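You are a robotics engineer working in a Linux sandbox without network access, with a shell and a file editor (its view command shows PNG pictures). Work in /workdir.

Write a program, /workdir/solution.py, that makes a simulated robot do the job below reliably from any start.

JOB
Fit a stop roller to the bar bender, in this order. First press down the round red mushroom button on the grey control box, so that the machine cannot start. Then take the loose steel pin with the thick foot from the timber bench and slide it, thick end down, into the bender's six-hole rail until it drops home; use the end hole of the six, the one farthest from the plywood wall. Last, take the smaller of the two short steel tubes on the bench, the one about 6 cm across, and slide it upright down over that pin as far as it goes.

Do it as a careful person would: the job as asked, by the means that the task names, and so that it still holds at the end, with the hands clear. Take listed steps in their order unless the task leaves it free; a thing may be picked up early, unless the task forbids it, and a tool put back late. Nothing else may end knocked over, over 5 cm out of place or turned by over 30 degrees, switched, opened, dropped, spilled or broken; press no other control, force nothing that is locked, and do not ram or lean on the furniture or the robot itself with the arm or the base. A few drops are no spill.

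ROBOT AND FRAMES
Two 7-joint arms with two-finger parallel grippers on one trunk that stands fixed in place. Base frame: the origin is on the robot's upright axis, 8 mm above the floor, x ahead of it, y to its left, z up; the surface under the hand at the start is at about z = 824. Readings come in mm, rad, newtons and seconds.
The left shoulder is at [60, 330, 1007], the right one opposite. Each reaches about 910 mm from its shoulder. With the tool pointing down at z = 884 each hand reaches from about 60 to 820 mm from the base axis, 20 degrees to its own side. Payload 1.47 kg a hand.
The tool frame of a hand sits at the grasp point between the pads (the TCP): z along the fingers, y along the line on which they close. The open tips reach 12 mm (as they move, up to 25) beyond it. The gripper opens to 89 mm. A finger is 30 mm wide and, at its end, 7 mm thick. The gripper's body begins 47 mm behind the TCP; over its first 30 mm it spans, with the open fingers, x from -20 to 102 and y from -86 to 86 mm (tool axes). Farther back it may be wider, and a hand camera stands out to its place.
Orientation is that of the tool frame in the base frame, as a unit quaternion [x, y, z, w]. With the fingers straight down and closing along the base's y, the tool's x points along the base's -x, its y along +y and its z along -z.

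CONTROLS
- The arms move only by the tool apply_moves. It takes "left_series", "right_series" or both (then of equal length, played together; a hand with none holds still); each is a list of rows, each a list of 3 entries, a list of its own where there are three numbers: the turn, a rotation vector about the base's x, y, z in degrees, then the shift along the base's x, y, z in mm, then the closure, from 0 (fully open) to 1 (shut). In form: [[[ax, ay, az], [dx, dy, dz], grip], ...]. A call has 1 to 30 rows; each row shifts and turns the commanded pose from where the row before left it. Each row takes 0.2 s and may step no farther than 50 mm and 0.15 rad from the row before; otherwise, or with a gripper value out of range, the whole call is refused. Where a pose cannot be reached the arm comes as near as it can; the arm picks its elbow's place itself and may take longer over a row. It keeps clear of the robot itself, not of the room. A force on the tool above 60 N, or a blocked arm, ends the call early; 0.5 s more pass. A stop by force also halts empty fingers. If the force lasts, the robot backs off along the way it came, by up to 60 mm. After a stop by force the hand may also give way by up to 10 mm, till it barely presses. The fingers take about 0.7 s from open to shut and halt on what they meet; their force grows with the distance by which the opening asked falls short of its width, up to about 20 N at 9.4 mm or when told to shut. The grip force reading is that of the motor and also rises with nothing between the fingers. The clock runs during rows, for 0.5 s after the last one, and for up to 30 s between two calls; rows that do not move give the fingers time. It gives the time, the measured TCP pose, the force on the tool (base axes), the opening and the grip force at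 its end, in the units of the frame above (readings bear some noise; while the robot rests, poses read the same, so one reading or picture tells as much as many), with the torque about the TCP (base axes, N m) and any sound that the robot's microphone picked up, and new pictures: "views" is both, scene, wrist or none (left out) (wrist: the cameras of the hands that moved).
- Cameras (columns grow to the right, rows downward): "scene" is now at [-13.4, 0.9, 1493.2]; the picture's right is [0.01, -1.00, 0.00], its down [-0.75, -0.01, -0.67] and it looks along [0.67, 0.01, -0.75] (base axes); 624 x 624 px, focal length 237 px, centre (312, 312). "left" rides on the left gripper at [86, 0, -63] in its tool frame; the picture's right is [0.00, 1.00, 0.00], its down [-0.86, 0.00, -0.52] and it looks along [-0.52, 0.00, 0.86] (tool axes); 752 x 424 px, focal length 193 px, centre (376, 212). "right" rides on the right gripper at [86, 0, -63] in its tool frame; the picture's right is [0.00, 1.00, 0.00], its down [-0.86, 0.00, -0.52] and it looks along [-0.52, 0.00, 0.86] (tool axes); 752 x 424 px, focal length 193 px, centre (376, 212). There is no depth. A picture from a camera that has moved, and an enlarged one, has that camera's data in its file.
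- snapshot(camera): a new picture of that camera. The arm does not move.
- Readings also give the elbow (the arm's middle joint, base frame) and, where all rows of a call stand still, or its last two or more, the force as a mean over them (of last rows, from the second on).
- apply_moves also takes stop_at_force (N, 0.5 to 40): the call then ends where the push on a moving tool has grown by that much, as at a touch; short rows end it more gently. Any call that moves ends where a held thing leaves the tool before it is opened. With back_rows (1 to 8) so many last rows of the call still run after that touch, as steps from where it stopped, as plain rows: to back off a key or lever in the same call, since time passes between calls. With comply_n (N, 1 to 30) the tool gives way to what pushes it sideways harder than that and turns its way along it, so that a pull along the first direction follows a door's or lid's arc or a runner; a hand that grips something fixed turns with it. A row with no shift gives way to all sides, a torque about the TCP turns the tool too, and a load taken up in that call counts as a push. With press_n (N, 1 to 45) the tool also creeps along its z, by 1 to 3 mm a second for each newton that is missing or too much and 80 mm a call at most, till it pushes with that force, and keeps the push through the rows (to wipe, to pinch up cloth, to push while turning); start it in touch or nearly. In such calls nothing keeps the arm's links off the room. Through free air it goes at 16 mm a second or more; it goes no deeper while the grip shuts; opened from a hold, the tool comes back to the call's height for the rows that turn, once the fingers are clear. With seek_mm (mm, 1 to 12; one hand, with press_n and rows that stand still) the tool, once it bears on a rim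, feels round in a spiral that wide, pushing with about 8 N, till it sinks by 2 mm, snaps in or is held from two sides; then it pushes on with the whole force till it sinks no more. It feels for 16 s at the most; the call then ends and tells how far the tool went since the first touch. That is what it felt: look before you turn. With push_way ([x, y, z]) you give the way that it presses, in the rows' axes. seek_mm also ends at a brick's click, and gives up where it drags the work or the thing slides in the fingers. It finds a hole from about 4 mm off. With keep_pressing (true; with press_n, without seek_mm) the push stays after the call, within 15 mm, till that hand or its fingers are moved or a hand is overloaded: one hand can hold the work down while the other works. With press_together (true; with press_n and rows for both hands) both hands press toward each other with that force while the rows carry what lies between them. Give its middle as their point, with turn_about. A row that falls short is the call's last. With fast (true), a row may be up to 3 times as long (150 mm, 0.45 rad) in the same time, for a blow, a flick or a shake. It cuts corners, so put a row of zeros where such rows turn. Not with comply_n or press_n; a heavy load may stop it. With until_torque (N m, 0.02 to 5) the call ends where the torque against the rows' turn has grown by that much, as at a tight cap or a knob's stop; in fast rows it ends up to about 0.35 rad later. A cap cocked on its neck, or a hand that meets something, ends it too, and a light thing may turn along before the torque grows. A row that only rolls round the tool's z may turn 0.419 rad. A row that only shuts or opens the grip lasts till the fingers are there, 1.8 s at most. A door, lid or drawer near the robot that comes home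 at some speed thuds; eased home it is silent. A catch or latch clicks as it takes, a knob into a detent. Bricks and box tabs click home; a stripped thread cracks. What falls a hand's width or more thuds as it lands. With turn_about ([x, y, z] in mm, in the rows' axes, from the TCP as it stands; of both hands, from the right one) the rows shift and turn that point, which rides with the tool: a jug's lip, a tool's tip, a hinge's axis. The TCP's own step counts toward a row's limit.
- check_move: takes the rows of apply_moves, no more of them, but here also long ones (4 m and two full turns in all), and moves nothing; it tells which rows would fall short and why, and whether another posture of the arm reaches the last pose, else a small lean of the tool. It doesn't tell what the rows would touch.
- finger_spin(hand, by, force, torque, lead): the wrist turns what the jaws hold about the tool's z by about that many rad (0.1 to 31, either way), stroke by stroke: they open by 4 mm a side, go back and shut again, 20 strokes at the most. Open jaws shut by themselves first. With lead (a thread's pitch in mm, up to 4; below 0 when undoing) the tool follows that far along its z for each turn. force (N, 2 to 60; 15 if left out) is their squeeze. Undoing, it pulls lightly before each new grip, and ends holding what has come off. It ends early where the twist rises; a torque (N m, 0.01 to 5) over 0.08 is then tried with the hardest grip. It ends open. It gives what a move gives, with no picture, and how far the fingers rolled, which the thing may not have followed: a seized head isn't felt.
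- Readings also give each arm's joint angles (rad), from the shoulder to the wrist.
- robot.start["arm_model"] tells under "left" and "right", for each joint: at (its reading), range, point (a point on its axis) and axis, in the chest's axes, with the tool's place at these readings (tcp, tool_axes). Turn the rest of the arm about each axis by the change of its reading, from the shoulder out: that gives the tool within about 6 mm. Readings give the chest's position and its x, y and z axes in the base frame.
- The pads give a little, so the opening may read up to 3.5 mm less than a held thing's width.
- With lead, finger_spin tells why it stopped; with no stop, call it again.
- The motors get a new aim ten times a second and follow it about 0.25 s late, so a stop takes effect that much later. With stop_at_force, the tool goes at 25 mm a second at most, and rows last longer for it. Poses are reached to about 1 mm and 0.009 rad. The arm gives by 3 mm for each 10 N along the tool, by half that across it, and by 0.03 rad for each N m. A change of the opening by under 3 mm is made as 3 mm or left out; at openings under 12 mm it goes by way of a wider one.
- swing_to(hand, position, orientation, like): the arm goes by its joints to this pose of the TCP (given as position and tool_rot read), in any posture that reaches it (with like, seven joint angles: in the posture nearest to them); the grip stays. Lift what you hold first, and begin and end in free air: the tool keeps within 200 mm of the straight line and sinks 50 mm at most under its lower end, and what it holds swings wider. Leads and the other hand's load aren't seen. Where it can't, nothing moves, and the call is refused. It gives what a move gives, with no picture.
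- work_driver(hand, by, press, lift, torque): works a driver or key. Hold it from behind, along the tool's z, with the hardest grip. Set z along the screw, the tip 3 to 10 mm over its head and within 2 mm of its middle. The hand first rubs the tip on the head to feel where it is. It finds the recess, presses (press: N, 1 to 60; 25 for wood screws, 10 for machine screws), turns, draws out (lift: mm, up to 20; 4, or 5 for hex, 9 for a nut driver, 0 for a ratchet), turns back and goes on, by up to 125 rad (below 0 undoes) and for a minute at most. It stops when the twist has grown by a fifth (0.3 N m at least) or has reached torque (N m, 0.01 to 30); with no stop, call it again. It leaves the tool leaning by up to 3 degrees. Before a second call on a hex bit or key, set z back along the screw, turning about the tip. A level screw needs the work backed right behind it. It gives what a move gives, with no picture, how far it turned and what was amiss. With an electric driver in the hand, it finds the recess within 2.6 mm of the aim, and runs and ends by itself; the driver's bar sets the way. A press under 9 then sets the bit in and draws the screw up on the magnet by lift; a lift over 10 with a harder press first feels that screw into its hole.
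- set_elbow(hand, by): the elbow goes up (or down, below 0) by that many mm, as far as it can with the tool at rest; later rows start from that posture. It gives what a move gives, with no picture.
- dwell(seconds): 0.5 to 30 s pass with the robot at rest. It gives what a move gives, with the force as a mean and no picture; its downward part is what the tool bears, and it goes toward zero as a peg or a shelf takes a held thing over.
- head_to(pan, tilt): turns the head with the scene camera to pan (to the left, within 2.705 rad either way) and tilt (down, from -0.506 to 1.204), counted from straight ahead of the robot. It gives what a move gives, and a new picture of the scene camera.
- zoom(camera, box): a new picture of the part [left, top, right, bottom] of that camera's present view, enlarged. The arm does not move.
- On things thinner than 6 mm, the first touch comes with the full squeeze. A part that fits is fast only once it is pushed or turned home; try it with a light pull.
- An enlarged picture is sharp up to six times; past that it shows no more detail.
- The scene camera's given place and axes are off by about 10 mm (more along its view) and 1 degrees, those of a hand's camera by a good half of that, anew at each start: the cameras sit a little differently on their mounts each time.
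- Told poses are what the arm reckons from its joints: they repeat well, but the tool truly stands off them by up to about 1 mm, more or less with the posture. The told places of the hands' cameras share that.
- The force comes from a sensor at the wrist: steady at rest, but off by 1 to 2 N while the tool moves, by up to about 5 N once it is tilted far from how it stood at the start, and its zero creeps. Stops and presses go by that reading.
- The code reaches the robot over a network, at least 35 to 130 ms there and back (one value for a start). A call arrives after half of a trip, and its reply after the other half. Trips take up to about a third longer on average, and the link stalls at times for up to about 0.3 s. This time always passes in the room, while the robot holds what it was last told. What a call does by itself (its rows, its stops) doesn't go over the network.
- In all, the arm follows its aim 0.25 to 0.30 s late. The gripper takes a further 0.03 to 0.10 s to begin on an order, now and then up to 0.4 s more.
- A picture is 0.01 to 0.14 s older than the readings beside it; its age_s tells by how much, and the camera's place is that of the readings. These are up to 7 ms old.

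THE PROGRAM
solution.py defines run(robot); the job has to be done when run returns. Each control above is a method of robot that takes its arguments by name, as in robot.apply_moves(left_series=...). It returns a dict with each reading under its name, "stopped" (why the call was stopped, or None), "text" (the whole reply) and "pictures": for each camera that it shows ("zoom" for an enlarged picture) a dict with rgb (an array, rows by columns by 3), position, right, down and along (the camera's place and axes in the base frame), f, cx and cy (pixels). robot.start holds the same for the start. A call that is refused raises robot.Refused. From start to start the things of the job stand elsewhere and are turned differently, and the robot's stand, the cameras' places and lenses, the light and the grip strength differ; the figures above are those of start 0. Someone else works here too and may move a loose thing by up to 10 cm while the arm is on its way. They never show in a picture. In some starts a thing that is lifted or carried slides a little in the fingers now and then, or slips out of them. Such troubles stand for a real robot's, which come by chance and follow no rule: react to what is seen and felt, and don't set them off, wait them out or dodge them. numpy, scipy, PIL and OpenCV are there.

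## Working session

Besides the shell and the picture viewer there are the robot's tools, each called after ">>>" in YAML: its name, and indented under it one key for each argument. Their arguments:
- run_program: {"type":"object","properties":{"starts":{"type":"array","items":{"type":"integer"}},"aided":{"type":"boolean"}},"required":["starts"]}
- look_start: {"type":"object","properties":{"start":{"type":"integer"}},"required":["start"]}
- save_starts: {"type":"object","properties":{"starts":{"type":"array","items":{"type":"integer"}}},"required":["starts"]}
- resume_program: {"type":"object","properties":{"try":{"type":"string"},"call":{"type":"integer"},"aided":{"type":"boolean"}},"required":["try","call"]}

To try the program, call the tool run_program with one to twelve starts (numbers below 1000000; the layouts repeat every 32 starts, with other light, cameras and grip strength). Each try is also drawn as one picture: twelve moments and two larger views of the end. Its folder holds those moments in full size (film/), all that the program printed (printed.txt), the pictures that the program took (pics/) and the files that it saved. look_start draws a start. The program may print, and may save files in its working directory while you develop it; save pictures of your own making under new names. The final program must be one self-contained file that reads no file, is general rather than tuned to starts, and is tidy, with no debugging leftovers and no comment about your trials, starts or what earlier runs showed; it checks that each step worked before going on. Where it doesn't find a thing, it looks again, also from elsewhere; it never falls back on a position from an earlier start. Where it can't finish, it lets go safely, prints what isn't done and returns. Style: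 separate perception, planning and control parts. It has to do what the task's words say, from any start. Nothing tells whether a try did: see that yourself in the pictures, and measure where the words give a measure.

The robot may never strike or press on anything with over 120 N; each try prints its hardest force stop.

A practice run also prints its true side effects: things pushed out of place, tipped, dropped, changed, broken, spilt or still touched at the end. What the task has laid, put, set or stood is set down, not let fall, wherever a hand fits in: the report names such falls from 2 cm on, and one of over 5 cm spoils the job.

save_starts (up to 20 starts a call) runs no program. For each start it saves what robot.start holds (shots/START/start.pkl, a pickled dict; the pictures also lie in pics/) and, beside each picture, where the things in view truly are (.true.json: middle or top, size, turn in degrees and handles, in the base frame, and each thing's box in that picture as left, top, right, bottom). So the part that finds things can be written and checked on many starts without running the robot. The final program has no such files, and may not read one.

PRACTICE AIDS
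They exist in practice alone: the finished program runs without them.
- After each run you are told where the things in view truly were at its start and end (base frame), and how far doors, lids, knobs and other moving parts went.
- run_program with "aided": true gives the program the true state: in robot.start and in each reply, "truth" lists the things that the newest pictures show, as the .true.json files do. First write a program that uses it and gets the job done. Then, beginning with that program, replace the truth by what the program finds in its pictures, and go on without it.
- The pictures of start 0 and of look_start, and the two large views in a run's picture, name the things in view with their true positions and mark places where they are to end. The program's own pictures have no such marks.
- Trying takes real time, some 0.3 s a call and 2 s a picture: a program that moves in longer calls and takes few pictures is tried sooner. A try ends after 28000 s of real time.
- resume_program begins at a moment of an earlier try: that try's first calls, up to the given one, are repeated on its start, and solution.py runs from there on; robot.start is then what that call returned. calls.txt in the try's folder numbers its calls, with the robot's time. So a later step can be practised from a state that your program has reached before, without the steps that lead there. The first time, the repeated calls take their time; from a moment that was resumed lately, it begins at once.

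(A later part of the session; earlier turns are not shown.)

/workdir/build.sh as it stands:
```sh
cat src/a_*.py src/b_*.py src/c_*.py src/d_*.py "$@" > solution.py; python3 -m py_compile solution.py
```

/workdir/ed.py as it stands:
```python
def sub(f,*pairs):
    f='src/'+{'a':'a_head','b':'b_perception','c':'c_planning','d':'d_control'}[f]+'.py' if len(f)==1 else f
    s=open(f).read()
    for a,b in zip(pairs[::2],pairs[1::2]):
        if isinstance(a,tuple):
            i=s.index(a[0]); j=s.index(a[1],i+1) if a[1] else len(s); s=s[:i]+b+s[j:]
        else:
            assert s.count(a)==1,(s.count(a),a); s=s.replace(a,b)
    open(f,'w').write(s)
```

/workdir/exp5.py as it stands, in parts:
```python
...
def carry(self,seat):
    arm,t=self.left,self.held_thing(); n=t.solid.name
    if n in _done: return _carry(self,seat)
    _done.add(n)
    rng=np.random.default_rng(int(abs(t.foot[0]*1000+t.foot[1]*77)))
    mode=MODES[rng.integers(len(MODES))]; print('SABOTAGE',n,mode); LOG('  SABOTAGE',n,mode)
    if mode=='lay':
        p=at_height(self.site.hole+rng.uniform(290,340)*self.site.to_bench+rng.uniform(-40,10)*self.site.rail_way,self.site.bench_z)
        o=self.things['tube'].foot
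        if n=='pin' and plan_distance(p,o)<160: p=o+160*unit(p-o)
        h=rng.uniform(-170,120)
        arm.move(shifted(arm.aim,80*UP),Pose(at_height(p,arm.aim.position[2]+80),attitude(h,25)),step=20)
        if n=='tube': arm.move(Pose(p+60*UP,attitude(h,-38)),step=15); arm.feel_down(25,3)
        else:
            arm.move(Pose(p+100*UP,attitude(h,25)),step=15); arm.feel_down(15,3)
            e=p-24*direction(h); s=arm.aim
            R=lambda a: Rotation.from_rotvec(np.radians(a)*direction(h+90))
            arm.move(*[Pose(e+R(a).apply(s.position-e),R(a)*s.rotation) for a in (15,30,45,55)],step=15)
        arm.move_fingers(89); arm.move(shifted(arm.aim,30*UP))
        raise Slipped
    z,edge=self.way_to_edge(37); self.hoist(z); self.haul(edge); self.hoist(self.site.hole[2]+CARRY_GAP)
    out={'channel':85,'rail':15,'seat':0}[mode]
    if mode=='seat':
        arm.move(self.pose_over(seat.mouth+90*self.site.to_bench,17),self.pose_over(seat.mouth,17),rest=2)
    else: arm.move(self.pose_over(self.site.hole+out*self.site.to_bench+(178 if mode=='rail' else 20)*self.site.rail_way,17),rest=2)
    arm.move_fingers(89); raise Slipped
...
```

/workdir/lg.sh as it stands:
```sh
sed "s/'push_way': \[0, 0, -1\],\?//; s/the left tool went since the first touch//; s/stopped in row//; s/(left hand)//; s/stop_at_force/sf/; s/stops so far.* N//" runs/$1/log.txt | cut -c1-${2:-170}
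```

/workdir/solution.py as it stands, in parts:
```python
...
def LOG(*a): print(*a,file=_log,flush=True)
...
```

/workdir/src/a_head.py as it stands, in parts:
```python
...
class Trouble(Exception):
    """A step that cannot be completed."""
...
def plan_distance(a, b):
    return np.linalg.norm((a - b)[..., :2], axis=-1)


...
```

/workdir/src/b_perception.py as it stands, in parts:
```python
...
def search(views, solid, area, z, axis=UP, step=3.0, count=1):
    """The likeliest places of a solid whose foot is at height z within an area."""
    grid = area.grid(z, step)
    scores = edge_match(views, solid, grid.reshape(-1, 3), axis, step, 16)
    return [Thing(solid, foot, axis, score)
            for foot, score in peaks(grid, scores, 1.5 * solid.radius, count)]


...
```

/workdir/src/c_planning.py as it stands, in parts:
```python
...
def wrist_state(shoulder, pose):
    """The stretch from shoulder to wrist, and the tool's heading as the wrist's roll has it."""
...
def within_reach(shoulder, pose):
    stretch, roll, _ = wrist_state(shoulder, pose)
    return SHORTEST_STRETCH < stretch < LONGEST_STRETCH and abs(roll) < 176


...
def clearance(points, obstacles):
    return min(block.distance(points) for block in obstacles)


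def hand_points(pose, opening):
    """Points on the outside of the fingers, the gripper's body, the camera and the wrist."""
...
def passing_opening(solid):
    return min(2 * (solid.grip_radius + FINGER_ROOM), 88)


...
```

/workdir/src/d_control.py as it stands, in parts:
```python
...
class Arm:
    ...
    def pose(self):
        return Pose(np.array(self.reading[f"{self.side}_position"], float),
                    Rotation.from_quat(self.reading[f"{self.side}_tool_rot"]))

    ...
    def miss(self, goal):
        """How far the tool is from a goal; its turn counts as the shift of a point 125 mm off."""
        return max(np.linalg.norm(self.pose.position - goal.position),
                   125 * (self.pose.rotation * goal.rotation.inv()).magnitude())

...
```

>>> run_program:
  starts: [192,197,203,205,207,212]
  aided: true

```text
start 192: the program ran to its end; ended at 480 s after 163 calls; force stops 0; side effects: none; picture: runs/051_start192/film.png
truly, at the start (base frame, mm): emergency stop middle [709.0, -284.0, 934.0], slid to 0.0 (shut 0.0, open 8.0); spare stop pin middle [473.0, -70.0, 883.0], turned -52.0 degrees; first pin rail hole top [491.0, 355.0, 792.0], turned 4.0 degrees; small roller bush middle [349.0, -87.0, 852.0], turned -23.0 degrees
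truly, at the end (base frame, mm): emergency stop middle [709.0, -284.0, 926.0], slid to 8.0 (shut 0.0, open 8.0); spare stop pin middle [518.0, 127.0, 883.0], turned -43.0 degrees; first pin rail hole top [491.0, 355.0, 792.0], turned 4.0 degrees; small roller bush middle [349.0, -87.0, 852.0], turned -23.0 degrees; large open stirrup leg middle [343.0, 527.0, 882.0], turned to 0.0 degrees (shut 0.0, open 50.0); large open stirrup leg middle [346.0, 525.0, 870.0], turned to 0.0 degrees (shut 0.0, open 50.0); rusty large open stirrup leg middle [346.0, 522.0, 858.0], turned to 0.0 degrees (shut 0.0, open 50.0); large open stirrup leg middle [346.0, 525.0, 846.0], turned to -0.0 degrees (shut 0.0, open 50.0); lump of scale middle [328.0, 616.0, 781.0], turned 5.0 degrees; lump of scale middle [324.0, 584.0, 781.0], turned 99.0 degrees; lump of scale middle [335.0, 553.0, 781.0], turned 134.0 degrees
truly, parts that move: emergency stop slides from 0 (shut) to 8 (open) mm: 0 at the start, 0 to 8 on the way, 8 at the end; large open stirrup leg turns from 0 (shut) to 50 (open) degrees: 0 at the start, 0 to 0 on the way, 0 at the end; large open stirrup leg turns from 0 (shut) to 50 (open) degrees: 0 at the start, 0 to 0 on the way, 0 at the end; rusty large open stirrup leg turns from 0 (shut) to 50 (open) degrees: 0 at the start, 0 to 0 on the way, 0 at the end; large open stirrup leg turns from 0 (shut) to 50 (open) degrees: -0 at the start, -0 to -0 on the way, -0 at the end; bending disc turns from 0 (shut) to 180 (open) degrees: 47.5 at the start, 47.5 to 47.5 on the way, 47.5 at the end; large open stirrup inner bend turns from 0 (shut) to 50 (open) degrees: 0 at the start, 0 to 0 on the way, 0 at the end; large open stirrup inner bend turns from 0 (shut) to 50 (open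) degrees: 0 at the start, 0 to 0 on the way, 0 at the end
DROP pin 8 9
The pin slipped out of the fingers; looking for it.
The pin has fallen over; standing it up.
Not done: fit the pin, fit the tube (the left arm was held up: stopped in row 4 (left hand): the arm was blocked (hand on something outside); the commanded pose is now the measured one).
The hand did not withdraw as planned (the left arm was held up: stopped in row 2 (left hand): the arm was blocked (hand on something outside); the commanded pose is now the measured one).

start 197: the program ran to its end; ended at 812 s after 271 calls; force stops 1, the hardest at 89 N; side effects: bush tipped; bush was dropped, not set down; picture: runs/051_start197/film.png
truly, at the start (base frame, mm): emergency stop middle [727.0, -289.0, 936.0], slid to 0.0 (shut 0.0, open 8.0); spare stop pin middle [679.0, 10.0, 886.0], turned 121.0 degrees; first pin rail hole top [512.0, 350.0, 794.0], turned 4.0 degrees; small roller bush middle [442.0, -113.0, 853.0], turned -69.0 degrees
truly, at the end (base frame, mm): emergency stop middle [727.0, -289.0, 928.0], slid to 8.0 (shut 0.0, open 8.0); spare stop pin middle [513.0, 351.0, 854.0], turned 134.0 degrees; first pin rail hole top [512.0, 350.0, 794.0], turned 4.0 degrees; small roller bush middle [371.0, 197.0, 807.0], turned -86.0 degrees; large open stirrup leg middle [368.0, 519.0, 885.0], turned to 0.0 degrees (shut 0.0, open 50.0); large open stirrup leg middle [368.0, 520.0, 873.0], turned to 0.0 degrees (shut 0.0, open 50.0); rusty large open stirrup leg middle [368.0, 518.0, 861.0], turned to 0.0 degrees (shut 0.0, open 50.0); large open stirrup leg middle [368.0, 521.0, 849.0], turned to -0.0 degrees (shut 0.0, open 50.0); lump of scale middle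 [350.0, 612.0, 783.0], turned 5.0 degrees; lump of scale middle [346.0, 580.0, 783.0], turned 98.0 degrees; lump of scale middle [357.0, 549.0, 782.0], turned 134.0 degrees
truly, parts that move: emergency stop slides from 0 (shut) to 8 (open) mm: 0 at the start, 0 to 8 on the way, 8 at the end; large open stirrup leg turns from 0 (shut) to 50 (open) degrees: 0 at the start, 0 to 0 on the way, 0 at the end; large open stirrup leg turns from 0 (shut) to 50 (open) degrees: 0 at the start, 0 to 0 on the way, 0 at the end; rusty large open stirrup leg turns from 0 (shut) to 50 (open) degrees: 0 at the start, 0 to 0 on the way, 0 at the end; large open stirrup leg turns from 0 (shut) to 50 (open) degrees: -0 at the start, -0 to -0 on the way, -0 at the end; bending disc turns from 0 (shut) to 180 (open) degrees: 47.5 at the start, 47.5 to 47.5 on the way, 47.5 at the end; large open stirrup inner bend turns from 0 (shut) to 50 (open) degrees: 0 at the start, 0 to 0 on the way, 0 at the end; large open stirrup inner bend turns from 0 (shut) to 50 (open) degrees: 0 at the start, 0 to 0 on the way, 0 at the end
DROP pin 8 9
The pin slipped out of the fingers; looking for it.
The pin is home, 49 mm down.
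DROP tube 4 10
The tube slipped out of the fingers; looking for it.
Not done: fit the tube (neither hand can get at the tube).

start 203: the program ran to its end; ended at 1372 s after 410 calls; force stops 0; side effects: none; picture: runs/051_start203/film.png
truly, at the start (base frame, mm): emergency stop middle [749.0, -254.0, 936.0], slid to 0.0 (shut 0.0, open 8.0); spare stop pin middle [659.0, 147.0, 886.0], turned -108.0 degrees; first pin rail hole top [541.0, 388.0, 794.0], turned 3.0 degrees; small roller bush middle [621.0, 32.0, 855.0], turned 35.0 degrees
truly, at the end (base frame, mm): emergency stop middle [749.0, -254.0, 928.0], slid to 8.0 (shut 0.0, open 8.0); spare stop pin middle [476.0, 286.0, 803.0], turned -43.0 degrees; first pin rail hole top [541.0, 388.0, 794.0], turned 3.0 degrees; small roller bush middle [621.0, 32.0, 855.0], turned 35.0 degrees; large open stirrup leg middle [398.0, 559.0, 882.0], turned to 0.0 degrees (shut 0.0, open 50.0); large open stirrup leg middle [398.0, 560.0, 870.0], turned to -0.0 degrees (shut 0.0, open 50.0); rusty large open stirrup leg middle [399.0, 558.0, 858.0], turned to -0.0 degrees (shut 0.0, open 50.0); large open stirrup leg middle [398.0, 560.0, 846.0], turned to -0.0 degrees (shut 0.0, open 50.0); lump of scale middle [377.0, 620.0, 784.0], turned 98.0 degrees; lump of scale middle [382.0, 652.0, 783.0], turned 4.0 degrees; lump of scale middle [388.0, 589.0, 783.0], turned 133.0 degrees; lump of scale middle [381.0, 556.0, 784.0], turned 155.0 degrees; lump of scale middle [388.0, 524.0, 783.0], turned 160.0 degrees
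truly, parts that move: emergency stop slides from 0 (shut) to 8 (open) mm: 0 at the start, 0 to 8 on the way, 8 at the end; large open stirrup leg turns from 0 (shut) to 50 (open) degrees: 0 at the start, 0 to 0 on the way, 0 at the end; large open stirrup leg turns from 0 (shut) to 50 (open) degrees: -0 at the start, -0 to -0 on the way, -0 at the end; rusty large open stirrup leg turns from 0 (shut) to 50 (open) degrees: -0 at the start, -0 to -0 on the way, -0 at the end; large open stirrup leg turns from 0 (shut) to 50 (open) degrees: -0 at the start, -0 to -0 on the way, -0 at the end; large open stirrup inner bend turns from 0 (shut) to 50 (open) degrees: 0 at the start, 0 to 0 on the way, 0 at the end; large open stirrup inner bend turns from 0 (shut) to 50 (open) degrees: 0 at the start, 0 to 0 on the way, 0 at the end; rusty large open stirrup inner bend turns from 0 (shut) to 50 (open) degrees: 0 at the start, 0 to 0 on the way, 0 at the end
DROP pin 4 10
The pin slipped out of the fingers; looking for it.
Not done: fit the pin, fit the tube (the pin could not be seated).

start 205: the program ran to its end; ended at 460 s after 203 calls; force stops 0; side effects: none; picture: runs/051_start205/film.png
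truly, at the start (base frame, mm): emergency stop middle [764.0, -254.0, 941.0], slid to 0.0 (shut 0.0, open 8.0); spare stop pin middle [551.0, -59.0, 891.0], turned 69.0 degrees; first pin rail hole top [522.0, 376.0, 799.0], turned 6.0 degrees; small roller bush middle [426.0, -100.0, 861.0], turned 138.0 degrees
truly, at the end (base frame, mm): emergency stop middle [764.0, -254.0, 933.0], slid to 8.0 (shut 0.0, open 8.0); spare stop pin middle [537.0, 112.0, 891.0], turned -46.0 degrees; first pin rail hole top [522.0, 376.0, 799.0], turned 6.0 degrees; small roller bush middle [426.0, -100.0, 861.0], turned 138.0 degrees; large open stirrup leg middle [371.0, 539.0, 890.0], turned to 0.0 degrees (shut 0.0, open 50.0); large open stirrup leg middle [371.0, 540.0, 878.0], turned to 0.0 degrees (shut 0.0, open 50.0); rusty large open stirrup leg middle [372.0, 537.0, 866.0], turned to 0.0 degrees (shut 0.0, open 50.0); large open stirrup leg middle [371.0, 540.0, 854.0], turned to -0.0 degrees (shut 0.0, open 50.0); lump of scale middle [349.0, 630.0, 788.0], turned 7.0 degrees; lump of scale middle [347.0, 598.0, 789.0], turned 101.0 degrees; lump of scale middle [359.0, 568.0, 788.0], turned 136.0 degrees
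truly, parts that move: emergency stop slides from 0 (shut) to 8 (open) mm: 0 at the start, 0 to 8 on the way, 8 at the end; large open stirrup leg turns from 0 (shut) to 50 (open) degrees: 0 at the start, 0 to 0 on the way, 0 at the end; large open stirrup leg turns from 0 (shut) to 50 (open) degrees: 0 at the start, 0 to 0 on the way, 0 at the end; rusty large open stirrup leg turns from 0 (shut) to 50 (open) degrees: 0 at the start, 0 to 0 on the way, 0 at the end; large open stirrup leg turns from 0 (shut) to 50 (open) degrees: -0 at the start, -0 to -0 on the way, -0 at the end; large open stirrup inner bend turns from 0 (shut) to 50 (open) degrees: 0 at the start, 0 to 0 on the way, 0 at the end; large open stirrup inner bend turns from 0 (shut) to 50 (open) degrees: 0 at the start, 0 to 0 on the way, 0 at the end; rusty large open stirrup inner bend turns from 0 (shut) to 50 (open) degrees: 0 at the start, 0 to 0 on the way, 0 at the end
DROP pin 3 9
The pin slipped out of the fingers; looking for it.
The pin has fallen over; standing it up.
Not done: fit the pin, fit the tube (the pin could not be seated).

start 207: the program ran to its end; ended at 347 s after 153 calls; force stops 0; side effects: none; picture: runs/051_start207/film.png
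truly, at the start (base frame, mm): emergency stop middle [683.0, -280.0, 949.0], slid to 0.0 (shut 0.0, open 8.0); spare stop pin middle [559.0, -64.0, 899.0], turned -120.0 degrees; first pin rail hole top [516.0, 374.0, 807.0], turned -1.0 degrees; small roller bush middle [362.0, -67.0, 866.0], turned -167.0 degrees
truly, at the end (base frame, mm): emergency stop middle [683.0, -280.0, 941.0], slid to 8.0 (shut 0.0, open 8.0); spare stop pin middle [516.0, 373.0, 867.0], turned -128.0 degrees; first pin rail hole top [516.0, 374.0, 807.0], turned -1.0 degrees; small roller bush middle [516.0, 373.0, 892.0], turned -159.0 degrees; large open stirrup leg middle [386.0, 553.0, 898.0], turned to 0.0 degrees (shut 0.0, open 50.0); large open stirrup leg middle [385.0, 554.0, 886.0], turned to 0.0 degrees (shut 0.0, open 50.0); rusty large open stirrup leg middle [386.0, 552.0, 874.0], turned to 0.0 degrees (shut 0.0, open 50.0); large open stirrup leg middle [385.0, 555.0, 862.0], turned to -0.0 degrees (shut 0.0, open 50.0); lump of scale middle [368.0, 615.0, 796.0], turned 94.0 degrees; lump of scale middle [375.0, 647.0, 796.0], turned 0.0 degrees
truly, parts that move: emergency stop slides from 0 (shut) to 8 (open) mm: 0 at the start, 0 to 8 on the way, 8 at the end; large open stirrup leg turns from 0 (shut) to 50 (open) degrees: 0 at the start, 0 to 0 on the way, 0 at the end; large open stirrup leg turns from 0 (shut) to 50 (open) degrees: 0 at the start, 0 to 0 on the way, 0 at the end; rusty large open stirrup leg turns from 0 (shut) to 50 (open) degrees: 0 at the start, 0 to 0 on the way, 0 at the end; large open stirrup leg turns from 0 (shut) to 50 (open) degrees: -0 at the start, -0 to -0 on the way, -0 at the end; bending disc turns from 0 (shut) to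 180 (open) degrees: 47.5 at the start, 47.5 to 47.5 on the way, 47.5 at the end; large open stirrup inner bend turns from 0 (shut) to 50 (open) degrees: 0 at the start, 0 to 0 on the way, 0 at the end; large open stirrup inner bend turns from 0 (shut) to 50 (open) degrees: 0 at the start, 0 to 0 on the way, 0 at the end
DROP pin 5 9
The pin slipped out of the fingers; looking for it.
The pin slipped out of the fingers; looking for it.
The pin is home, 50 mm down.
DROP tube 8 10
The tube slipped out of the fingers; looking for it.
The tube is home, 62 mm down.

start 212: the program ran to its end; ended at 330 s after 147 calls; force stops 0; side effects: bush tipped; picture: runs/051_start212/film.png
truly, at the start (base frame, mm): emergency stop middle [754.0, -283.0, 951.0], slid to 0.0 (shut 0.0, open 8.0); spare stop pin middle [412.0, 158.0, 900.0], turned -23.0 degrees; first pin rail hole top [569.0, 366.0, 808.0], turned 1.0 degrees; small roller bush middle [490.0, -36.0, 868.0], turned -6.0 degrees
truly, at the end (base frame, mm): emergency stop middle [754.0, -283.0, 943.0], slid to 8.0 (shut 0.0, open 8.0); spare stop pin middle [569.0, 367.0, 868.0], turned -16.0 degrees; first pin rail hole top [569.0, 366.0, 808.0], turned 1.0 degrees; small roller bush middle [570.0, 368.0, 894.0], turned 165.0 degrees; large open stirrup leg middle [432.0, 542.0, 898.0], turned to -0.0 degrees (shut 0.0, open 50.0); large open stirrup leg middle [432.0, 543.0, 886.0], turned to -0.0 degrees (shut 0.0, open 50.0); rusty large open stirrup leg middle [433.0, 541.0, 874.0], turned to 0.0 degrees (shut 0.0, open 50.0); large open stirrup leg middle [433.0, 543.0, 862.0], turned to -0.0 degrees (shut 0.0, open 50.0); lump of scale middle [414.0, 603.0, 798.0],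 turned 96.0 degrees; lump of scale middle [419.0, 635.0, 798.0], turned 2.0 degrees
truly, parts that move: emergency stop slides from 0 (shut) to 8 (open) mm: 0 at the start, 0 to 8 on the way, 8 at the end; large open stirrup leg turns from 0 (shut) to 50 (open) degrees: -0 at the start, -0 to -0 on the way, -0 at the end; large open stirrup leg turns from 0 (shut) to 50 (open) degrees: -0 at the start, -0 to -0 on the way, -0 at the end; rusty large open stirrup leg turns from 0 (shut) to 50 (open) degrees: 0 at the start, 0 to 0 on the way, 0 at the end; large open stirrup leg turns from 0 (shut) to 50 (open) degrees: -0 at the start, -0 to -0 on the way, -0 at the end; large open stirrup inner bend turns from 0 (shut) to 50 (open) degrees: 0 at the start, 0 to 0 on the way, 0 at the end; large open stirrup inner bend turns from 0 (shut) to 50 (open) degrees: 0 at the start, 0 to 0 on the way, 0 at the end; rusty large open stirrup inner bend turns from 0 (shut) to 50 (open) degrees: 0 at the start, 0 to 0 on the way, 0 at the end
DROP pin 9 10
The pin slipped out of the fingers; looking for it.
The pin is home, 52 mm down.
DROP tube 4 10
The tube slipped out of the fingers; looking for it.
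The tube is home, 63 mm down.
```

```bash
cd /workdir && echo 192; sh lg.sh 051_start192 150 | sed -n '/stand_up/,$p' | grep -v zoom | sed 's/foot\[[^]]*\]//' > /tmp/a; grep -E "= (choose|confirm|relocate)|touch" /tmp/a | head -8; echo ...; tail -7 /tmp/a; echo 205;  sh lg.sh 051_start205 150 | sed -n '/stand_up/,$p' | grep -v zoom | sed 's/foot\[[^]]*\]//' | sed -n 7,16p; echo 197; grep -n -m1 -B3 "89 N" runs/051_start197/log.txt | cut -c1-150
```

```text
192
...
205
105 296.1 l  [431.7, 125.3, 1023.7] F [0.1, 0.0, 0.2] w 88.8
  = find_standing <pin  top[535.9 110.9 950.3] ax[  0   0 100] D47.9 s0.38>
  = relocate <pin  top[535.9 110.9 950.3] ax[  0   0 100] D47.9 s0.38>
  = choose_grasp left <pose [535.9 110.9 925.3] h-38 l25> <pin  top[535.9 110.9 950.3] ax[  0   0 100] D47.9 s0.38>
107 300.5 l  [530.2, 114.1, 987.2] F [0.0, 0.1, 0.2] w 63.9
  = grasp False
108 302.1 l  [531.1, 114.5, 992.3] F [0.0, -0.2, 0.1] w 88.8
109 303.6 l  [539.5, 96.0, 1023.8] F [-0.3, 0.1, 0.1] w 88.8
111 305.6 l  [508.1, 213.3, 1023.7] F [-0.1, -0.2, 0.1] w 88.8
113 307.6 l  [422.5, 127.6, 1024.0] F [0.0, -0.2, 0.2] w 88.8
197
43-39 122.8 r {'stop_at_force': 24} [718.7, -289.3, 974.5] F [-0.8, 1.3, 0.5] w 0.0 stopped in row 12 (right hand): touch
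44-40 123.7 r  [718.6, -289.8, 979.0] F [1.5, 1.6, -2.4] w 0.0
45-41 125.1 r {'stop_at_force': 3} [719.0, -289.3, 974.4] F [2.0, 1.5, -1.7] w 0.0 stopped in row 4 (right hand): touch
46:42 128.7 r {'stop_at_force': 40} [717.9, -289.2, 966.6] F [0.1, 1.3, -0.2] w 0.0 heard: click stops so far: 1, the hardest at 89 N stopped in row 1
```

```bash
cd /workdir && sh lg.sh 051_start205 230 | sed -n '/DROP/,/let_go/!d;p' >/dev/null; sh lg.sh 051_start205 260 | grep -v zoom | sed 's/foot\[[^]]*\]//' | grep -B11 -A5 "= stand_up"; echo; sh lg.sh 051_start192 230 | grep -v zoom | sed 's/foot\[[^]]*\]//' | tail -17
```

```text
  = confirm <pin  top[528.  349.6 885.8] ax[-8 71 70] D47.9 s0.45>
91 264.1 l  [530.5, 332.5, 873.7] F [0.2, 0.0, -0.1] w 39.6
  = grasp True
92 268.6 l  [532.9, 310.8, 972.7] F [0.0, 0.0, -13.8] w 39.6
  = track_in_hand <pin  top[531.5 324.8 985.9] ax[-6 63 78] D47.9 s0.42>
  = plan_crossing 847.3914016325474 <pose [550.5 101.1 948.1] h-38 l46>
94 279.4 l  [550.2, 101.6, 957.4] F [-0.1, 0.2, -14.5] w 37.5
95 280.3 l  [550.2, 101.3, 957.5] F [0.1, -0.1, -13.8] w 37.5
  = track_in_hand <pin  top[543.2 108.4 976.9] ax[  4  -3 100] D47.9 s0.23>
97 282.6 l  [546.2, 103.7, 958.5] F [-0.5, -0.8, -13.8] w 38.1
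98 284.2 l {'sf': 4} [552.0, 100.6, 966.7] F [4.4, -2.9, 9.6] w 0.0  5 : touch
  = stand_up None
99 287.2 l  [552.0, 100.9, 971.3] F [-0.1, -0.1, 0.1] w 60.0
100 290.1 l  [547.3, 103.7, 1028.0] F [0.1, 0.0, 0.2] w 60.0
  = let_go None
101 292.0 l  [549.3, 93.5, 1023.5] F [0.1, -0.2, 0.3] w 88.8
103 294.1 l  [517.1, 211.0, 1023.7] F [0.2, -0.1, 0.0] w 88.8

150 441.3 l  [584.8, 399.3, 873.2] F [-0.5, -0.4, 0.6] w 39.5
  = grasp True
151 446.0 l  [562.1, 380.4, 972.7] F [-0.3, -0.3, -13.5] w 39.5
  = track_in_hand <pin  top[547.5 370.4 941.3] ax[ 19  15 -97] D47.7 s0.41>
  = plan_crossing 840.6655508720813 <pose [491.7  93.5 934.8] h-42 l39>
153 456.1 l  [505.4, 152.0, 948.3] F [0.2, -0.6, -13.5] w 39.5
154 457.6 l  [500.0, 136.5, 952.1] F [1.4, -0.7, -14.1] w 39.5 the left wrist leant on something, up to 35 N hardest press of base, trunk or arm so far: 34 N stops so far: 1  4 : the arm was blocked (hand on something outside); th
155 458.6 l  [495.7, 139.0, 957.6] F [0.2, -0.7, -13.3] w 39.5 the left wrist leant on something, up to 62 N hardest press of base, trunk or arm so far: 62 N stops so far: 2  2 : the arm was blocked (hand on something outside); th
156 460.1 l  [496.6, 139.8, 957.2] F [0.4, -0.6, 0.8] w 59.3 the left wrist leant on something, up to 46 N hardest press of base, trunk or arm so far: 62 N stops so far: 2
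157 462.1 l  [497.0, 139.3, 1031.3] F [0.2, -0.5, 0.4] w 59.3 the left wrist leant on something, up to 9 N hardest press of base, trunk or arm so far: 62 N stops so far: 2
  = let_go None
158 463.4 l  [497.0, 139.4, 1097.7] F [0.3, -0.4, 0.6] w 59.3 hardest press of base, trunk or arm so far: 62 N stops so far: 2
159 470.0 l {'swing': array([ 88.,  92., -86., 152.,  33., -93.,  90.])} [495.8, 138.3, 1098.6] F [0.2, -1.1, 0.6] w 59.3 hardest press of base, trunk or arm so far: 62 N stops so far: 2
160 471.9 l  [467.8, 198.6, 1108.6] F [0.2, -0.7, 0.7] w 59.3 left hand out of reach, approached as far as the arm can: row 6 (row 6: joint 6 at its end (1 is at the shoulder); short by 13.0 mm and 0.052 rad) hardest press of base
161 472.8 l  [465.9, 200.4, 1108.6] F [0.2, -0.7, 0.9] w 59.3 left hand out of reach, approached as far as the arm can: row 1 (row 1: joint 2, 6 at its end (1 is at the shoulder); short by 10.0 mm and 0.052 rad) hardest press of b
162 473.7 l  [465.1, 201.1, 1107.9] F [0.2, -0.6, 0.7] w 59.3 left hand out of reach, approached as far as the arm can: row 1 (row 1: joint 2, 6 at its end (1 is at the shoulder); short by 13.0 mm and 0.052 rad) hardest press of b
163 480.2 l  [270.6, 616.0, 1175.7] F [-0.3, -0.6, 0.5] w 59.3 left hand out of reach, approached as far as the arm can: row 24 (row 24: joint 5, 6 at its end (1 is at the shoulder); short by 6.0 mm and 0.017 rad) hardest press of
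```

```bash
cd /workdir && python3 - <<'EOF'
from ed import sub
sub('b',
"""                key=lambda option: option.score)
    swung = refine""", """                key=lambda option: (option.tilt < 105, option.score))
    swung = refine""",
'''    """A held thing after it may have slid or swung in the fingers, or None if it is not seen."""
''', '''    """A held thing after it may have slid or swung in the fingers, or None if it is not seen.

    Its weight keeps it from swinging foot up.
    """
''')
sub('d',
"""            raise Trouble(f"the {self.side} arm was held up: {self.reading['stopped']}")
""", """            raise Trouble(f"the {self.side} arm was held up: {self.reading['stopped']}")
        if rest > 1 and self.miss(self.aim) > 4:
            self.aim = self.pose
""",
'''"""Moves through free air by way of the goals, then rests for some rows."""''',
'''"""Moves through free air by way of the goals; after a rest, the readings set the aim."""''')
EOF
sh lg.sh 051_start203 150 | sed -n '/DROP/,$p' | sed 's/foot\[[^]]*\]//' | grep -E "= (choose|confirm|find_l)|'sf'" | sed 's/> <pin.*//' | head -16; grep -o "pin\[[^t]*t[0-9]*" runs/051_start203/log.txt | uniq | tail -3
```

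```text
  = find_leaning <pin  top[435.  242.5 802.6] ax[-68 -73   0] D48.0 s0.51>
  = choose_grasp left <pose [452.1 260.8 810.7] h-133 l-25
  = confirm <pin  top[434.8 242.  802.6] ax[-68 -73   0] D48.0 s0.51>
87 245.7 l {'sf': 6} [451.2, 260.6, 846.4] F [-1.3, 1.0, 1.0] w 64.0  11 : touch
  = find_leaning <pin  top[434.8 242.8 802.4] ax[-69 -72  -1] D48.0 s0.48>
  = choose_grasp left <pose [462.3 271.8 810.7] h-134 l-9
  = confirm <pin  top[434.9 242.2 802.4] ax[-69 -72  -1] D48.0 s0.52>
113 335.9 l {'sf': 6} [461.6, 271.2, 851.8] F [-1.4, 0.7, 1.6] w 64.0  10 : touch
  = find_leaning <pin  top[435.1 242.4 803. ] ax[-69 -73   0] D48.0 s0.51>
  = choose_grasp left <pose [452.3 260.6 811. ] h-133 l-25
  = confirm <pin  top[434.1 241.5 803. ] ax[-69 -73   0] D48.0 s0.51>
138 422.8 l {'sf': 6} [451.8, 259.4, 846.6] F [-1.3, 0.4, 1.6] w 64.0  11 : touch
  = find_leaning <pin  top[434.8 242.7 802.1] ax[-68 -73   0] D48.0 s0.48>
  = choose_grasp left <pose [462.2 271.9 810. ] h-133 l-25
  = confirm <pin  top[434.9 241.8 802.1] ax[-68 -73   0] D48.0 s0.52>
163 509.8 l {'sf': 6} [463.3, 270.4, 855.0] F [-1.3, 1.1, 1.6] w 64.0  9 : touch
pin[641.0, 178.0, 903.0]t0
pin[642.0, 178.0, 920.0]t0
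pin[476.0, 286.0, 803.0]t90
```

```bash
cd /workdir && python3 - <<'EOF'
from ed import sub
sub('c', ("        room = clearance(hand_points(pose, passing_opening(thing.solid)), obstacles)\n", "            cost = awkward"),
"""        room = clearance(hand_points(pose, passing_opening(thing.solid)), obstacles)
        repeats = sum(plan_distance(pose.position, other.position) < 15
                      and abs(pose.closing_line @ other.closing_line) > 0.92 for other in blocked)
        reached = within_reach(shoulder, pose) and within_reach(shoulder, above)
        if reached and room > -10 and repeats < 2:
            stretch, roll, _ = wrist_state(shoulder, above)
            across = -np.sign(shoulder[1]) * pose.position[1]
            strain = (max(stretch - 590, 0) + 8 * max(235 - stretch, 0)
                      + 8 * max(abs(roll) - 150, 0) + 8 * max(across - 270, 0))
""")
import glob,re
res={}
for f in sorted(glob.glob('runs/0*/log.txt')):
    L=open(f).read()
    if 'l45>' not in L or 'press_button' not in L: continue
    L=L[:L.index('= press_button')]
    m=re.search(r"stop_at_force': (\d+)\}[^\n]*heard: click([^\n]*)",L)
    if m:
        h=re.search(r'hardest at (\d+)',m[2]); res.setdefault(int(f.split('start')[1].split('/')[0]),set()).add(m[1]+('!'+h[1] if h else ''))
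print(len(res)); 
for l in range(28): print(l,{k:sorted(v) for k,v in res.items() if k%32==l})
EOF
```

```text
50
0 {96: ['12'], 192: ['12']}
1 {97: ['3'], 161: ['3']}
2 {98: ['40!70'], 162: ['12'], 194: ['12']}
3 {99: ['24']}
4 {100: ['12'], 164: ['12'], 196: ['12']}
5 {101: ['3'], 165: ['12'], 197: ['40', '40!89']}
6 {102: ['24!60'], 166: ['12']}
7 {103: ['3'], 167: ['12']}
8 {104: ['12'], 168: ['3']}
9 {105: ['12'], 169: ['3'], 201: ['12']}
10 {106: ['24'], 170: ['3'], 202: ['12']}
11 {43: ['12'], 171: ['12'], 203: ['12']}
12 {172: ['3']}
13 {45: ['12!60'], 173: ['12'], 205: ['12']}
14 {14: ['40!88']}
15 {175: ['24'], 207: ['12']}
16 {176: ['12']}
17 {177: ['3']}
18 {178: ['12']}
19 {19: ['12', '3']}
20 {180: ['12'], 212: ['3']}
21 {21: ['24'], 181: ['3']}
22 {182: ['12']}
23 {183: ['24']}
24 {184: ['24']}
25 {185: ['12']}
26 {26: ['3'], 186: ['12']}
27 {}
```

```bash
cd /workdir && sed -i 's/self\.left/self.arm/' exp5.py && sh build.sh devwrap.py exp5.py && awk 'length>100 {print FILENAME": "FNR}' src/*.py
```

```text
(no output)
```

>>> run_program:
  starts: [208,210,214]
  aided: true

```text
start 208: the program ran to its end; ended at 557 s after 230 calls; force stops 0; side effects: none; picture: runs/052_start208/film.png
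truly, at the start (base frame, mm): emergency stop middle [720.0, -330.0, 932.0], slid to 0.0 (shut 0.0, open 8.0); spare stop pin middle [751.0, 115.0, 882.0], turned -137.0 degrees; first pin rail hole top [529.0, 317.0, 790.0], turned 1.0 degrees; small roller bush middle [377.0, -204.0, 850.0], turned -70.0 degrees
truly, at the end (base frame, mm): emergency stop middle [720.0, -330.0, 924.0], slid to 8.0 (shut 0.0, open 8.0); spare stop pin middle [529.0, 318.0, 850.0], turned -155.0 degrees; first pin rail hole top [529.0, 317.0, 790.0], turned 1.0 degrees; small roller bush middle [529.0, 318.0, 876.0], turned -69.0 degrees; large open stirrup leg middle [392.0, 492.0, 882.0], turned to 0.0 degrees (shut 0.0, open 50.0); large open stirrup leg middle [391.0, 493.0, 870.0], turned to 0.0 degrees (shut 0.0, open 50.0); rusty large open stirrup leg middle [392.0, 490.0, 858.0], turned to 0.0 degrees (shut 0.0, open 50.0); large open stirrup leg middle [391.0, 493.0, 846.0], turned to -0.0 degrees (shut 0.0, open 50.0); lump of scale middle [377.0, 585.0, 780.0], turned 2.0 degrees; lump of scale middle [372.0, 553.0, 780.0], turned 96.0 degrees; lump of scale middle [382.0, 522.0, 780.0], turned 132.0 degrees
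truly, parts that move: emergency stop slides from 0 (shut) to 8 (open) mm: 0 at the start, 0 to 8 on the way, 8 at the end; large open stirrup leg turns from 0 (shut) to 50 (open) degrees: 0 at the start, 0 to 0 on the way, 0 at the end; large open stirrup leg turns from 0 (shut) to 50 (open) degrees: 0 at the start, 0 to 0 on the way, 0 at the end; rusty large open stirrup leg turns from 0 (shut) to 50 (open) degrees: 0 at the start, 0 to 0 on the way, 0 at the end; large open stirrup leg turns from 0 (shut) to 50 (open) degrees: -0 at the start, -0 to -0 on the way, -0 at the end; bending disc turns from 0 (shut) to 180 (open) degrees: 47.5 at the start, 47.5 to 47.5 on the way, 47.5 at the end; large open stirrup inner bend turns from 0 (shut) to 50 (open) degrees: 0 at the start, 0 to 0 on the way, 0 at the end; large open stirrup inner bend turns from 0 (shut) to 50 (open) degrees: 0 at the start, 0 to 0 on the way, 0 at the end
SABOTAGE pin lay
The pin slipped out of the fingers; looking for it.
The pin has fallen over; standing it up.
The pin is home, 50 mm down.
SABOTAGE tube lay
The tube slipped out of the fingers; looking for it.
The tube has fallen over; standing it up.
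The tube is home, 62 mm down.

start 210: the program ran to its end; ended at 171 s after 62 calls; force stops 1, the hardest at 60 N; side effects: none; picture: runs/052_start210/film.png
truly, at the start (base frame, mm): emergency stop middle [660.0, -363.0, 944.0], slid to 0.0 (shut 0.0, open 8.0); spare stop pin middle [419.0, -134.0, 894.0], turned -144.0 degrees; first pin rail hole top [532.0, 300.0, 802.0], turned -4.0 degrees; small roller bush middle [485.0, -224.0, 863.0], turned 6.0 degrees
truly, at the end (base frame, mm): emergency stop middle [660.0, -363.0, 936.0], slid to 8.0 (shut 0.0, open 8.0); spare stop pin middle [464.0, -7.0, 894.0], turned -121.0 degrees; small roller bush middle [485.0, -224.0, 863.0], turned 6.0 degrees; large open stirrup leg middle [412.0, 486.0, 893.0], turned to 0.0 degrees (shut 0.0, open 50.0); large open stirrup leg middle [412.0, 487.0, 881.0], turned to 0.0 degrees (shut 0.0, open 50.0); rusty large open stirrup leg middle [412.0, 485.0, 869.0], turned to 0.0 degrees (shut 0.0, open 50.0); large open stirrup leg middle [412.0, 488.0, 857.0], turned to -0.0 degrees (shut 0.0, open 50.0); lump of scale middle [406.0, 581.0, 791.0], turned -3.0 degrees; lump of scale middle [399.0, 549.0, 792.0], turned 91.0 degrees
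truly, parts that move: emergency stop slides from 0 (shut) to 8 (open) mm: 0 at the start, 0 to 8 on the way, 8 at the end; large open stirrup leg turns from 0 (shut) to 50 (open) degrees: 0 at the start, 0 to 0 on the way, 0 at the end; large open stirrup leg turns from 0 (shut) to 50 (open) degrees: 0 at the start, 0 to 0 on the way, 0 at the end; rusty large open stirrup leg turns from 0 (shut) to 50 (open) degrees: 0 at the start, 0 to 0 on the way, 0 at the end; large open stirrup leg turns from 0 (shut) to 50 (open) degrees: -0 at the start, -0 to -0 on the way, -0 at the end; large open stirrup inner bend turns from 0 (shut) to 50 (open) degrees: 0 at the start, 0 to 0 on the way, 0 at the end; large open stirrup inner bend turns from 0 (shut) to 50 (open) degrees: 0 at the start, 0 to 0 on the way, 0 at the end; rusty large open stirrup inner bend turns from 0 (shut) to 50 (open) degrees: 0 at the start, 0 to 0 on the way, 0 at the end
SABOTAGE pin lay
Not done: fit the pin, fit the tube (the left arm was held up: stopped in row 11 (left hand): the force on the tool passed its limit at 60 N (the readings are from after the stop); the commanded pose is now the measured one).

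start 214: the program ran to its end; ended at 593 s after 237 calls; force stops 0; side effects: none; picture: runs/052_start214/film.png
truly, at the start (base frame, mm): emergency stop middle [689.0, -360.0, 942.0], slid to 0.0 (shut 0.0, open 8.0); spare stop pin middle [646.0, 73.0, 892.0], turned 45.0 degrees; first pin rail hole top [556.0, 301.0, 800.0], turned -4.0 degrees; small roller bush middle [506.0, -153.0, 860.0], turned 26.0 degrees
truly, at the end (base frame, mm): emergency stop middle [689.0, -360.0, 934.0], slid to 8.0 (shut 0.0, open 8.0); spare stop pin middle [555.0, 301.0, 860.0], turned 49.0 degrees; first pin rail hole top [556.0, 301.0, 800.0], turned -4.0 degrees; small roller bush middle [555.0, 301.0, 886.0], turned 37.0 degrees; large open stirrup leg middle [434.0, 487.0, 892.0], turned to 0.0 degrees (shut 0.0, open 50.0); large open stirrup leg middle [434.0, 488.0, 880.0], turned to 0.0 degrees (shut 0.0, open 50.0); rusty large open stirrup leg middle [434.0, 486.0, 868.0], turned to 0.0 degrees (shut 0.0, open 50.0); large open stirrup leg middle [434.0, 489.0, 856.0], turned to -0.0 degrees (shut 0.0, open 50.0); lump of scale middle [428.0, 581.0, 790.0], turned -3.0 degrees; lump of scale middle [420.0, 548.0, 790.0], turned -89.0 degrees; lump of scale middle [426.0, 517.0, 790.0], turned 127.0 degrees
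truly, parts that move: emergency stop slides from 0 (shut) to 8 (open) mm: 0 at the start, 0 to 8 on the way, 8 at the end; large open stirrup leg turns from 0 (shut) to 50 (open) degrees: -0 at the start, -0 to -0 on the way, 0 at the end; large open stirrup leg turns from 0 (shut) to 50 (open) degrees: 0 at the start, 0 to 0 on the way, 0 at the end; rusty large open stirrup leg turns from 0 (shut) to 50 (open) degrees: 0 at the start, 0 to 0 on the way, 0 at the end; large open stirrup leg turns from 0 (shut) to 50 (open) degrees: -0 at the start, -0 to -0 on the way, -0 at the end; large open stirrup inner bend turns from 0 (shut) to 50 (open) degrees: 0 at the start, 0 to 0 on the way, 0 at the end; large open stirrup inner bend turns from 0 (shut) to 50 (open) degrees: 0 at the start, 0 to 0 on the way, 0 at the end; rusty large open stirrup inner bend turns from 0 (shut) to 50 (open) degrees: 0 at the start, 0 to 0 on the way, 0 at the end
SABOTAGE pin lay
The pin slipped out of the fingers; looking for it.
The pin has fallen over; standing it up.
The pin is home, 50 mm down.
SABOTAGE tube lay
The tube slipped out of the fingers; looking for it.
The tube has fallen over; standing it up.
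The tube is home, 62 mm down.
```

```bash
cd /workdir && sh lg.sh 052_start210 130 | sed -n '/SABOTAGE/,$p' | head -5; sh build.sh devwrap.py
```

```text
  SABOTAGE pin lay
53 149.0 l  [481.7, -14.4, 1009.1] F [0.5, -0.3, -13.9] w 39.7
54 151.0 l  [481.1, -14.6, 934.9] F [0.0, 0.0, -14.0] w 39.7
55 152.8 l {'sf': 3} [481.6, -14.2, 930.0] F [1.0, 0.4, -11.7] w 39.7  6 : touch
56 155.6 l  [548.8, -45.4, 909.2] F [-0.4, -0.3, -10.9] w 39.7 left hand out of reach, approached as far as the arm can: row 11 (r
```

>>> run_program:
  starts: [177]

```text
start 177: the program ran to its end; ended at 268 s after 109 calls; force stops 0; side effects: none; picture: runs/053_start177/film.png
truly, at the start (base frame, mm): emergency stop middle [664.0, -275.0, 949.0], slid to 0.0 (shut 0.0, open 8.0); spare stop pin middle [636.0, 20.0, 899.0], turned 120.0 degrees; first pin rail hole top [488.0, 376.0, 807.0], turned 0.0 degrees; small roller bush middle [401.0, -37.0, 868.0], turned -84.0 degrees; return key middle [599.0, -276.0, 931.0], slid to -0.0 (shut 0.0, open 5.0); bend angle dial middle [664.0, -185.0, 936.0], turned to 50.0 degrees (shut 0.0, open 100.0); mains isolator middle [664.0, -95.0, 936.0], turned to 0.0 degrees (shut 0.0, open 90.0)
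truly, at the end (base frame, mm): emergency stop middle [664.0, -275.0, 941.0], slid to 8.0 (shut 0.0, open 8.0); spare stop pin middle [488.0, 376.0, 867.0], turned 120.0 degrees; first pin rail hole top [488.0, 376.0, 807.0], turned 0.0 degrees; small roller bush middle [488.0, 376.0, 894.0], turned -79.0 degrees; large open stirrup leg middle [355.0, 553.0, 899.0], turned to 0.0 degrees (shut 0.0, open 50.0); large open stirrup leg middle [355.0, 555.0, 887.0], turned to 0.0 degrees (shut 0.0, open 50.0); rusty large open stirrup leg middle [355.0, 552.0, 875.0], turned to 0.0 degrees (shut 0.0, open 50.0); large open stirrup leg middle [355.0, 555.0, 863.0], turned to 0.0 degrees (shut 0.0, open 50.0); lump of scale middle [337.0, 615.0, 797.0], turned 95.0 degrees; lump of scale middle [343.0, 647.0, 796.0], turned 1.0 degrees; lump of scale middle [346.0, 584.0, 796.0], turned 130.0 degrees
truly, parts that move: emergency stop slides from 0 (shut) to 8 (open) mm: 0 at the start, 0 to 8 on the way, 8 at the end; return key slides from 0 (shut) to 5 (open) mm: -0 at the start, -0 to -0 on the way, -0 at the end; bend angle dial turns from 0 (shut) to 100 (open) degrees: 50 at the start, 50 to 50 on the way, 50 at the end; mains isolator turns from 0 (shut) to 90 (open) degrees: 0 at the start, 0 to 0 on the way, 0 at the end; large open stirrup leg turns from 0 (shut) to 50 (open) degrees: -0 at the start, -0 to -0 on the way, 0 at the end; large open stirrup leg turns from 0 (shut) to 50 (open) degrees: 0 at the start, 0 to 0 on the way, 0 at the end; rusty large open stirrup leg turns from 0 (shut) to 50 (open) degrees: 0 at the start, 0 to 0 on the way, 0 at the end; large open stirrup leg turns from 0 (shut) to 50 (open) degrees: -0 at the start, -0 to -0 on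 the way, 0 at the end
The pin is home, 50 mm down.
The tube is home, 62 mm down.
```

```bash
cd /workdir && sh build.sh && cp solution.py solution_053.py && tail -5 solution.py && python3 - <<'EOF'
import ast,re,random
s=open('solution.py').read(); t=ast.parse(s)
names=[n.name for n in ast.walk(t) if isinstance(n,(ast.FunctionDef,ast.ClassDef))]+[x.id for n in t.body if isinstance(n,ast.Assign) for x in ast.walk(n.targets[0]) if isinstance(x,ast.Name)]+[a.asname or a.name for n in t.body if isinstance(n,(ast.Import,ast.ImportFrom)) for a in n.names]
print('unused',[n for n in names if len(re.findall(r'\b'+n+r'\b',s))<2], 'lines',s.count('\n'),'io',re.findall(r'open\(|pickle|truth|LOG',s))
print([random.randrange(1000,1000000) for _ in range(8)])
EOF
```

```text
        print(f"Not done: {', '.join(name for name, _ in steps)} ({trouble}).")
    try:
        job.withdraw()
    except (Trouble, robot.Refused) as trouble:
        print(f"The hand did not withdraw as planned ({trouble}).")
unused ['run'] lines 1466 io []
[246306, 478620, 614587, 179442, 889694, 473277, 976136, 740338]
```

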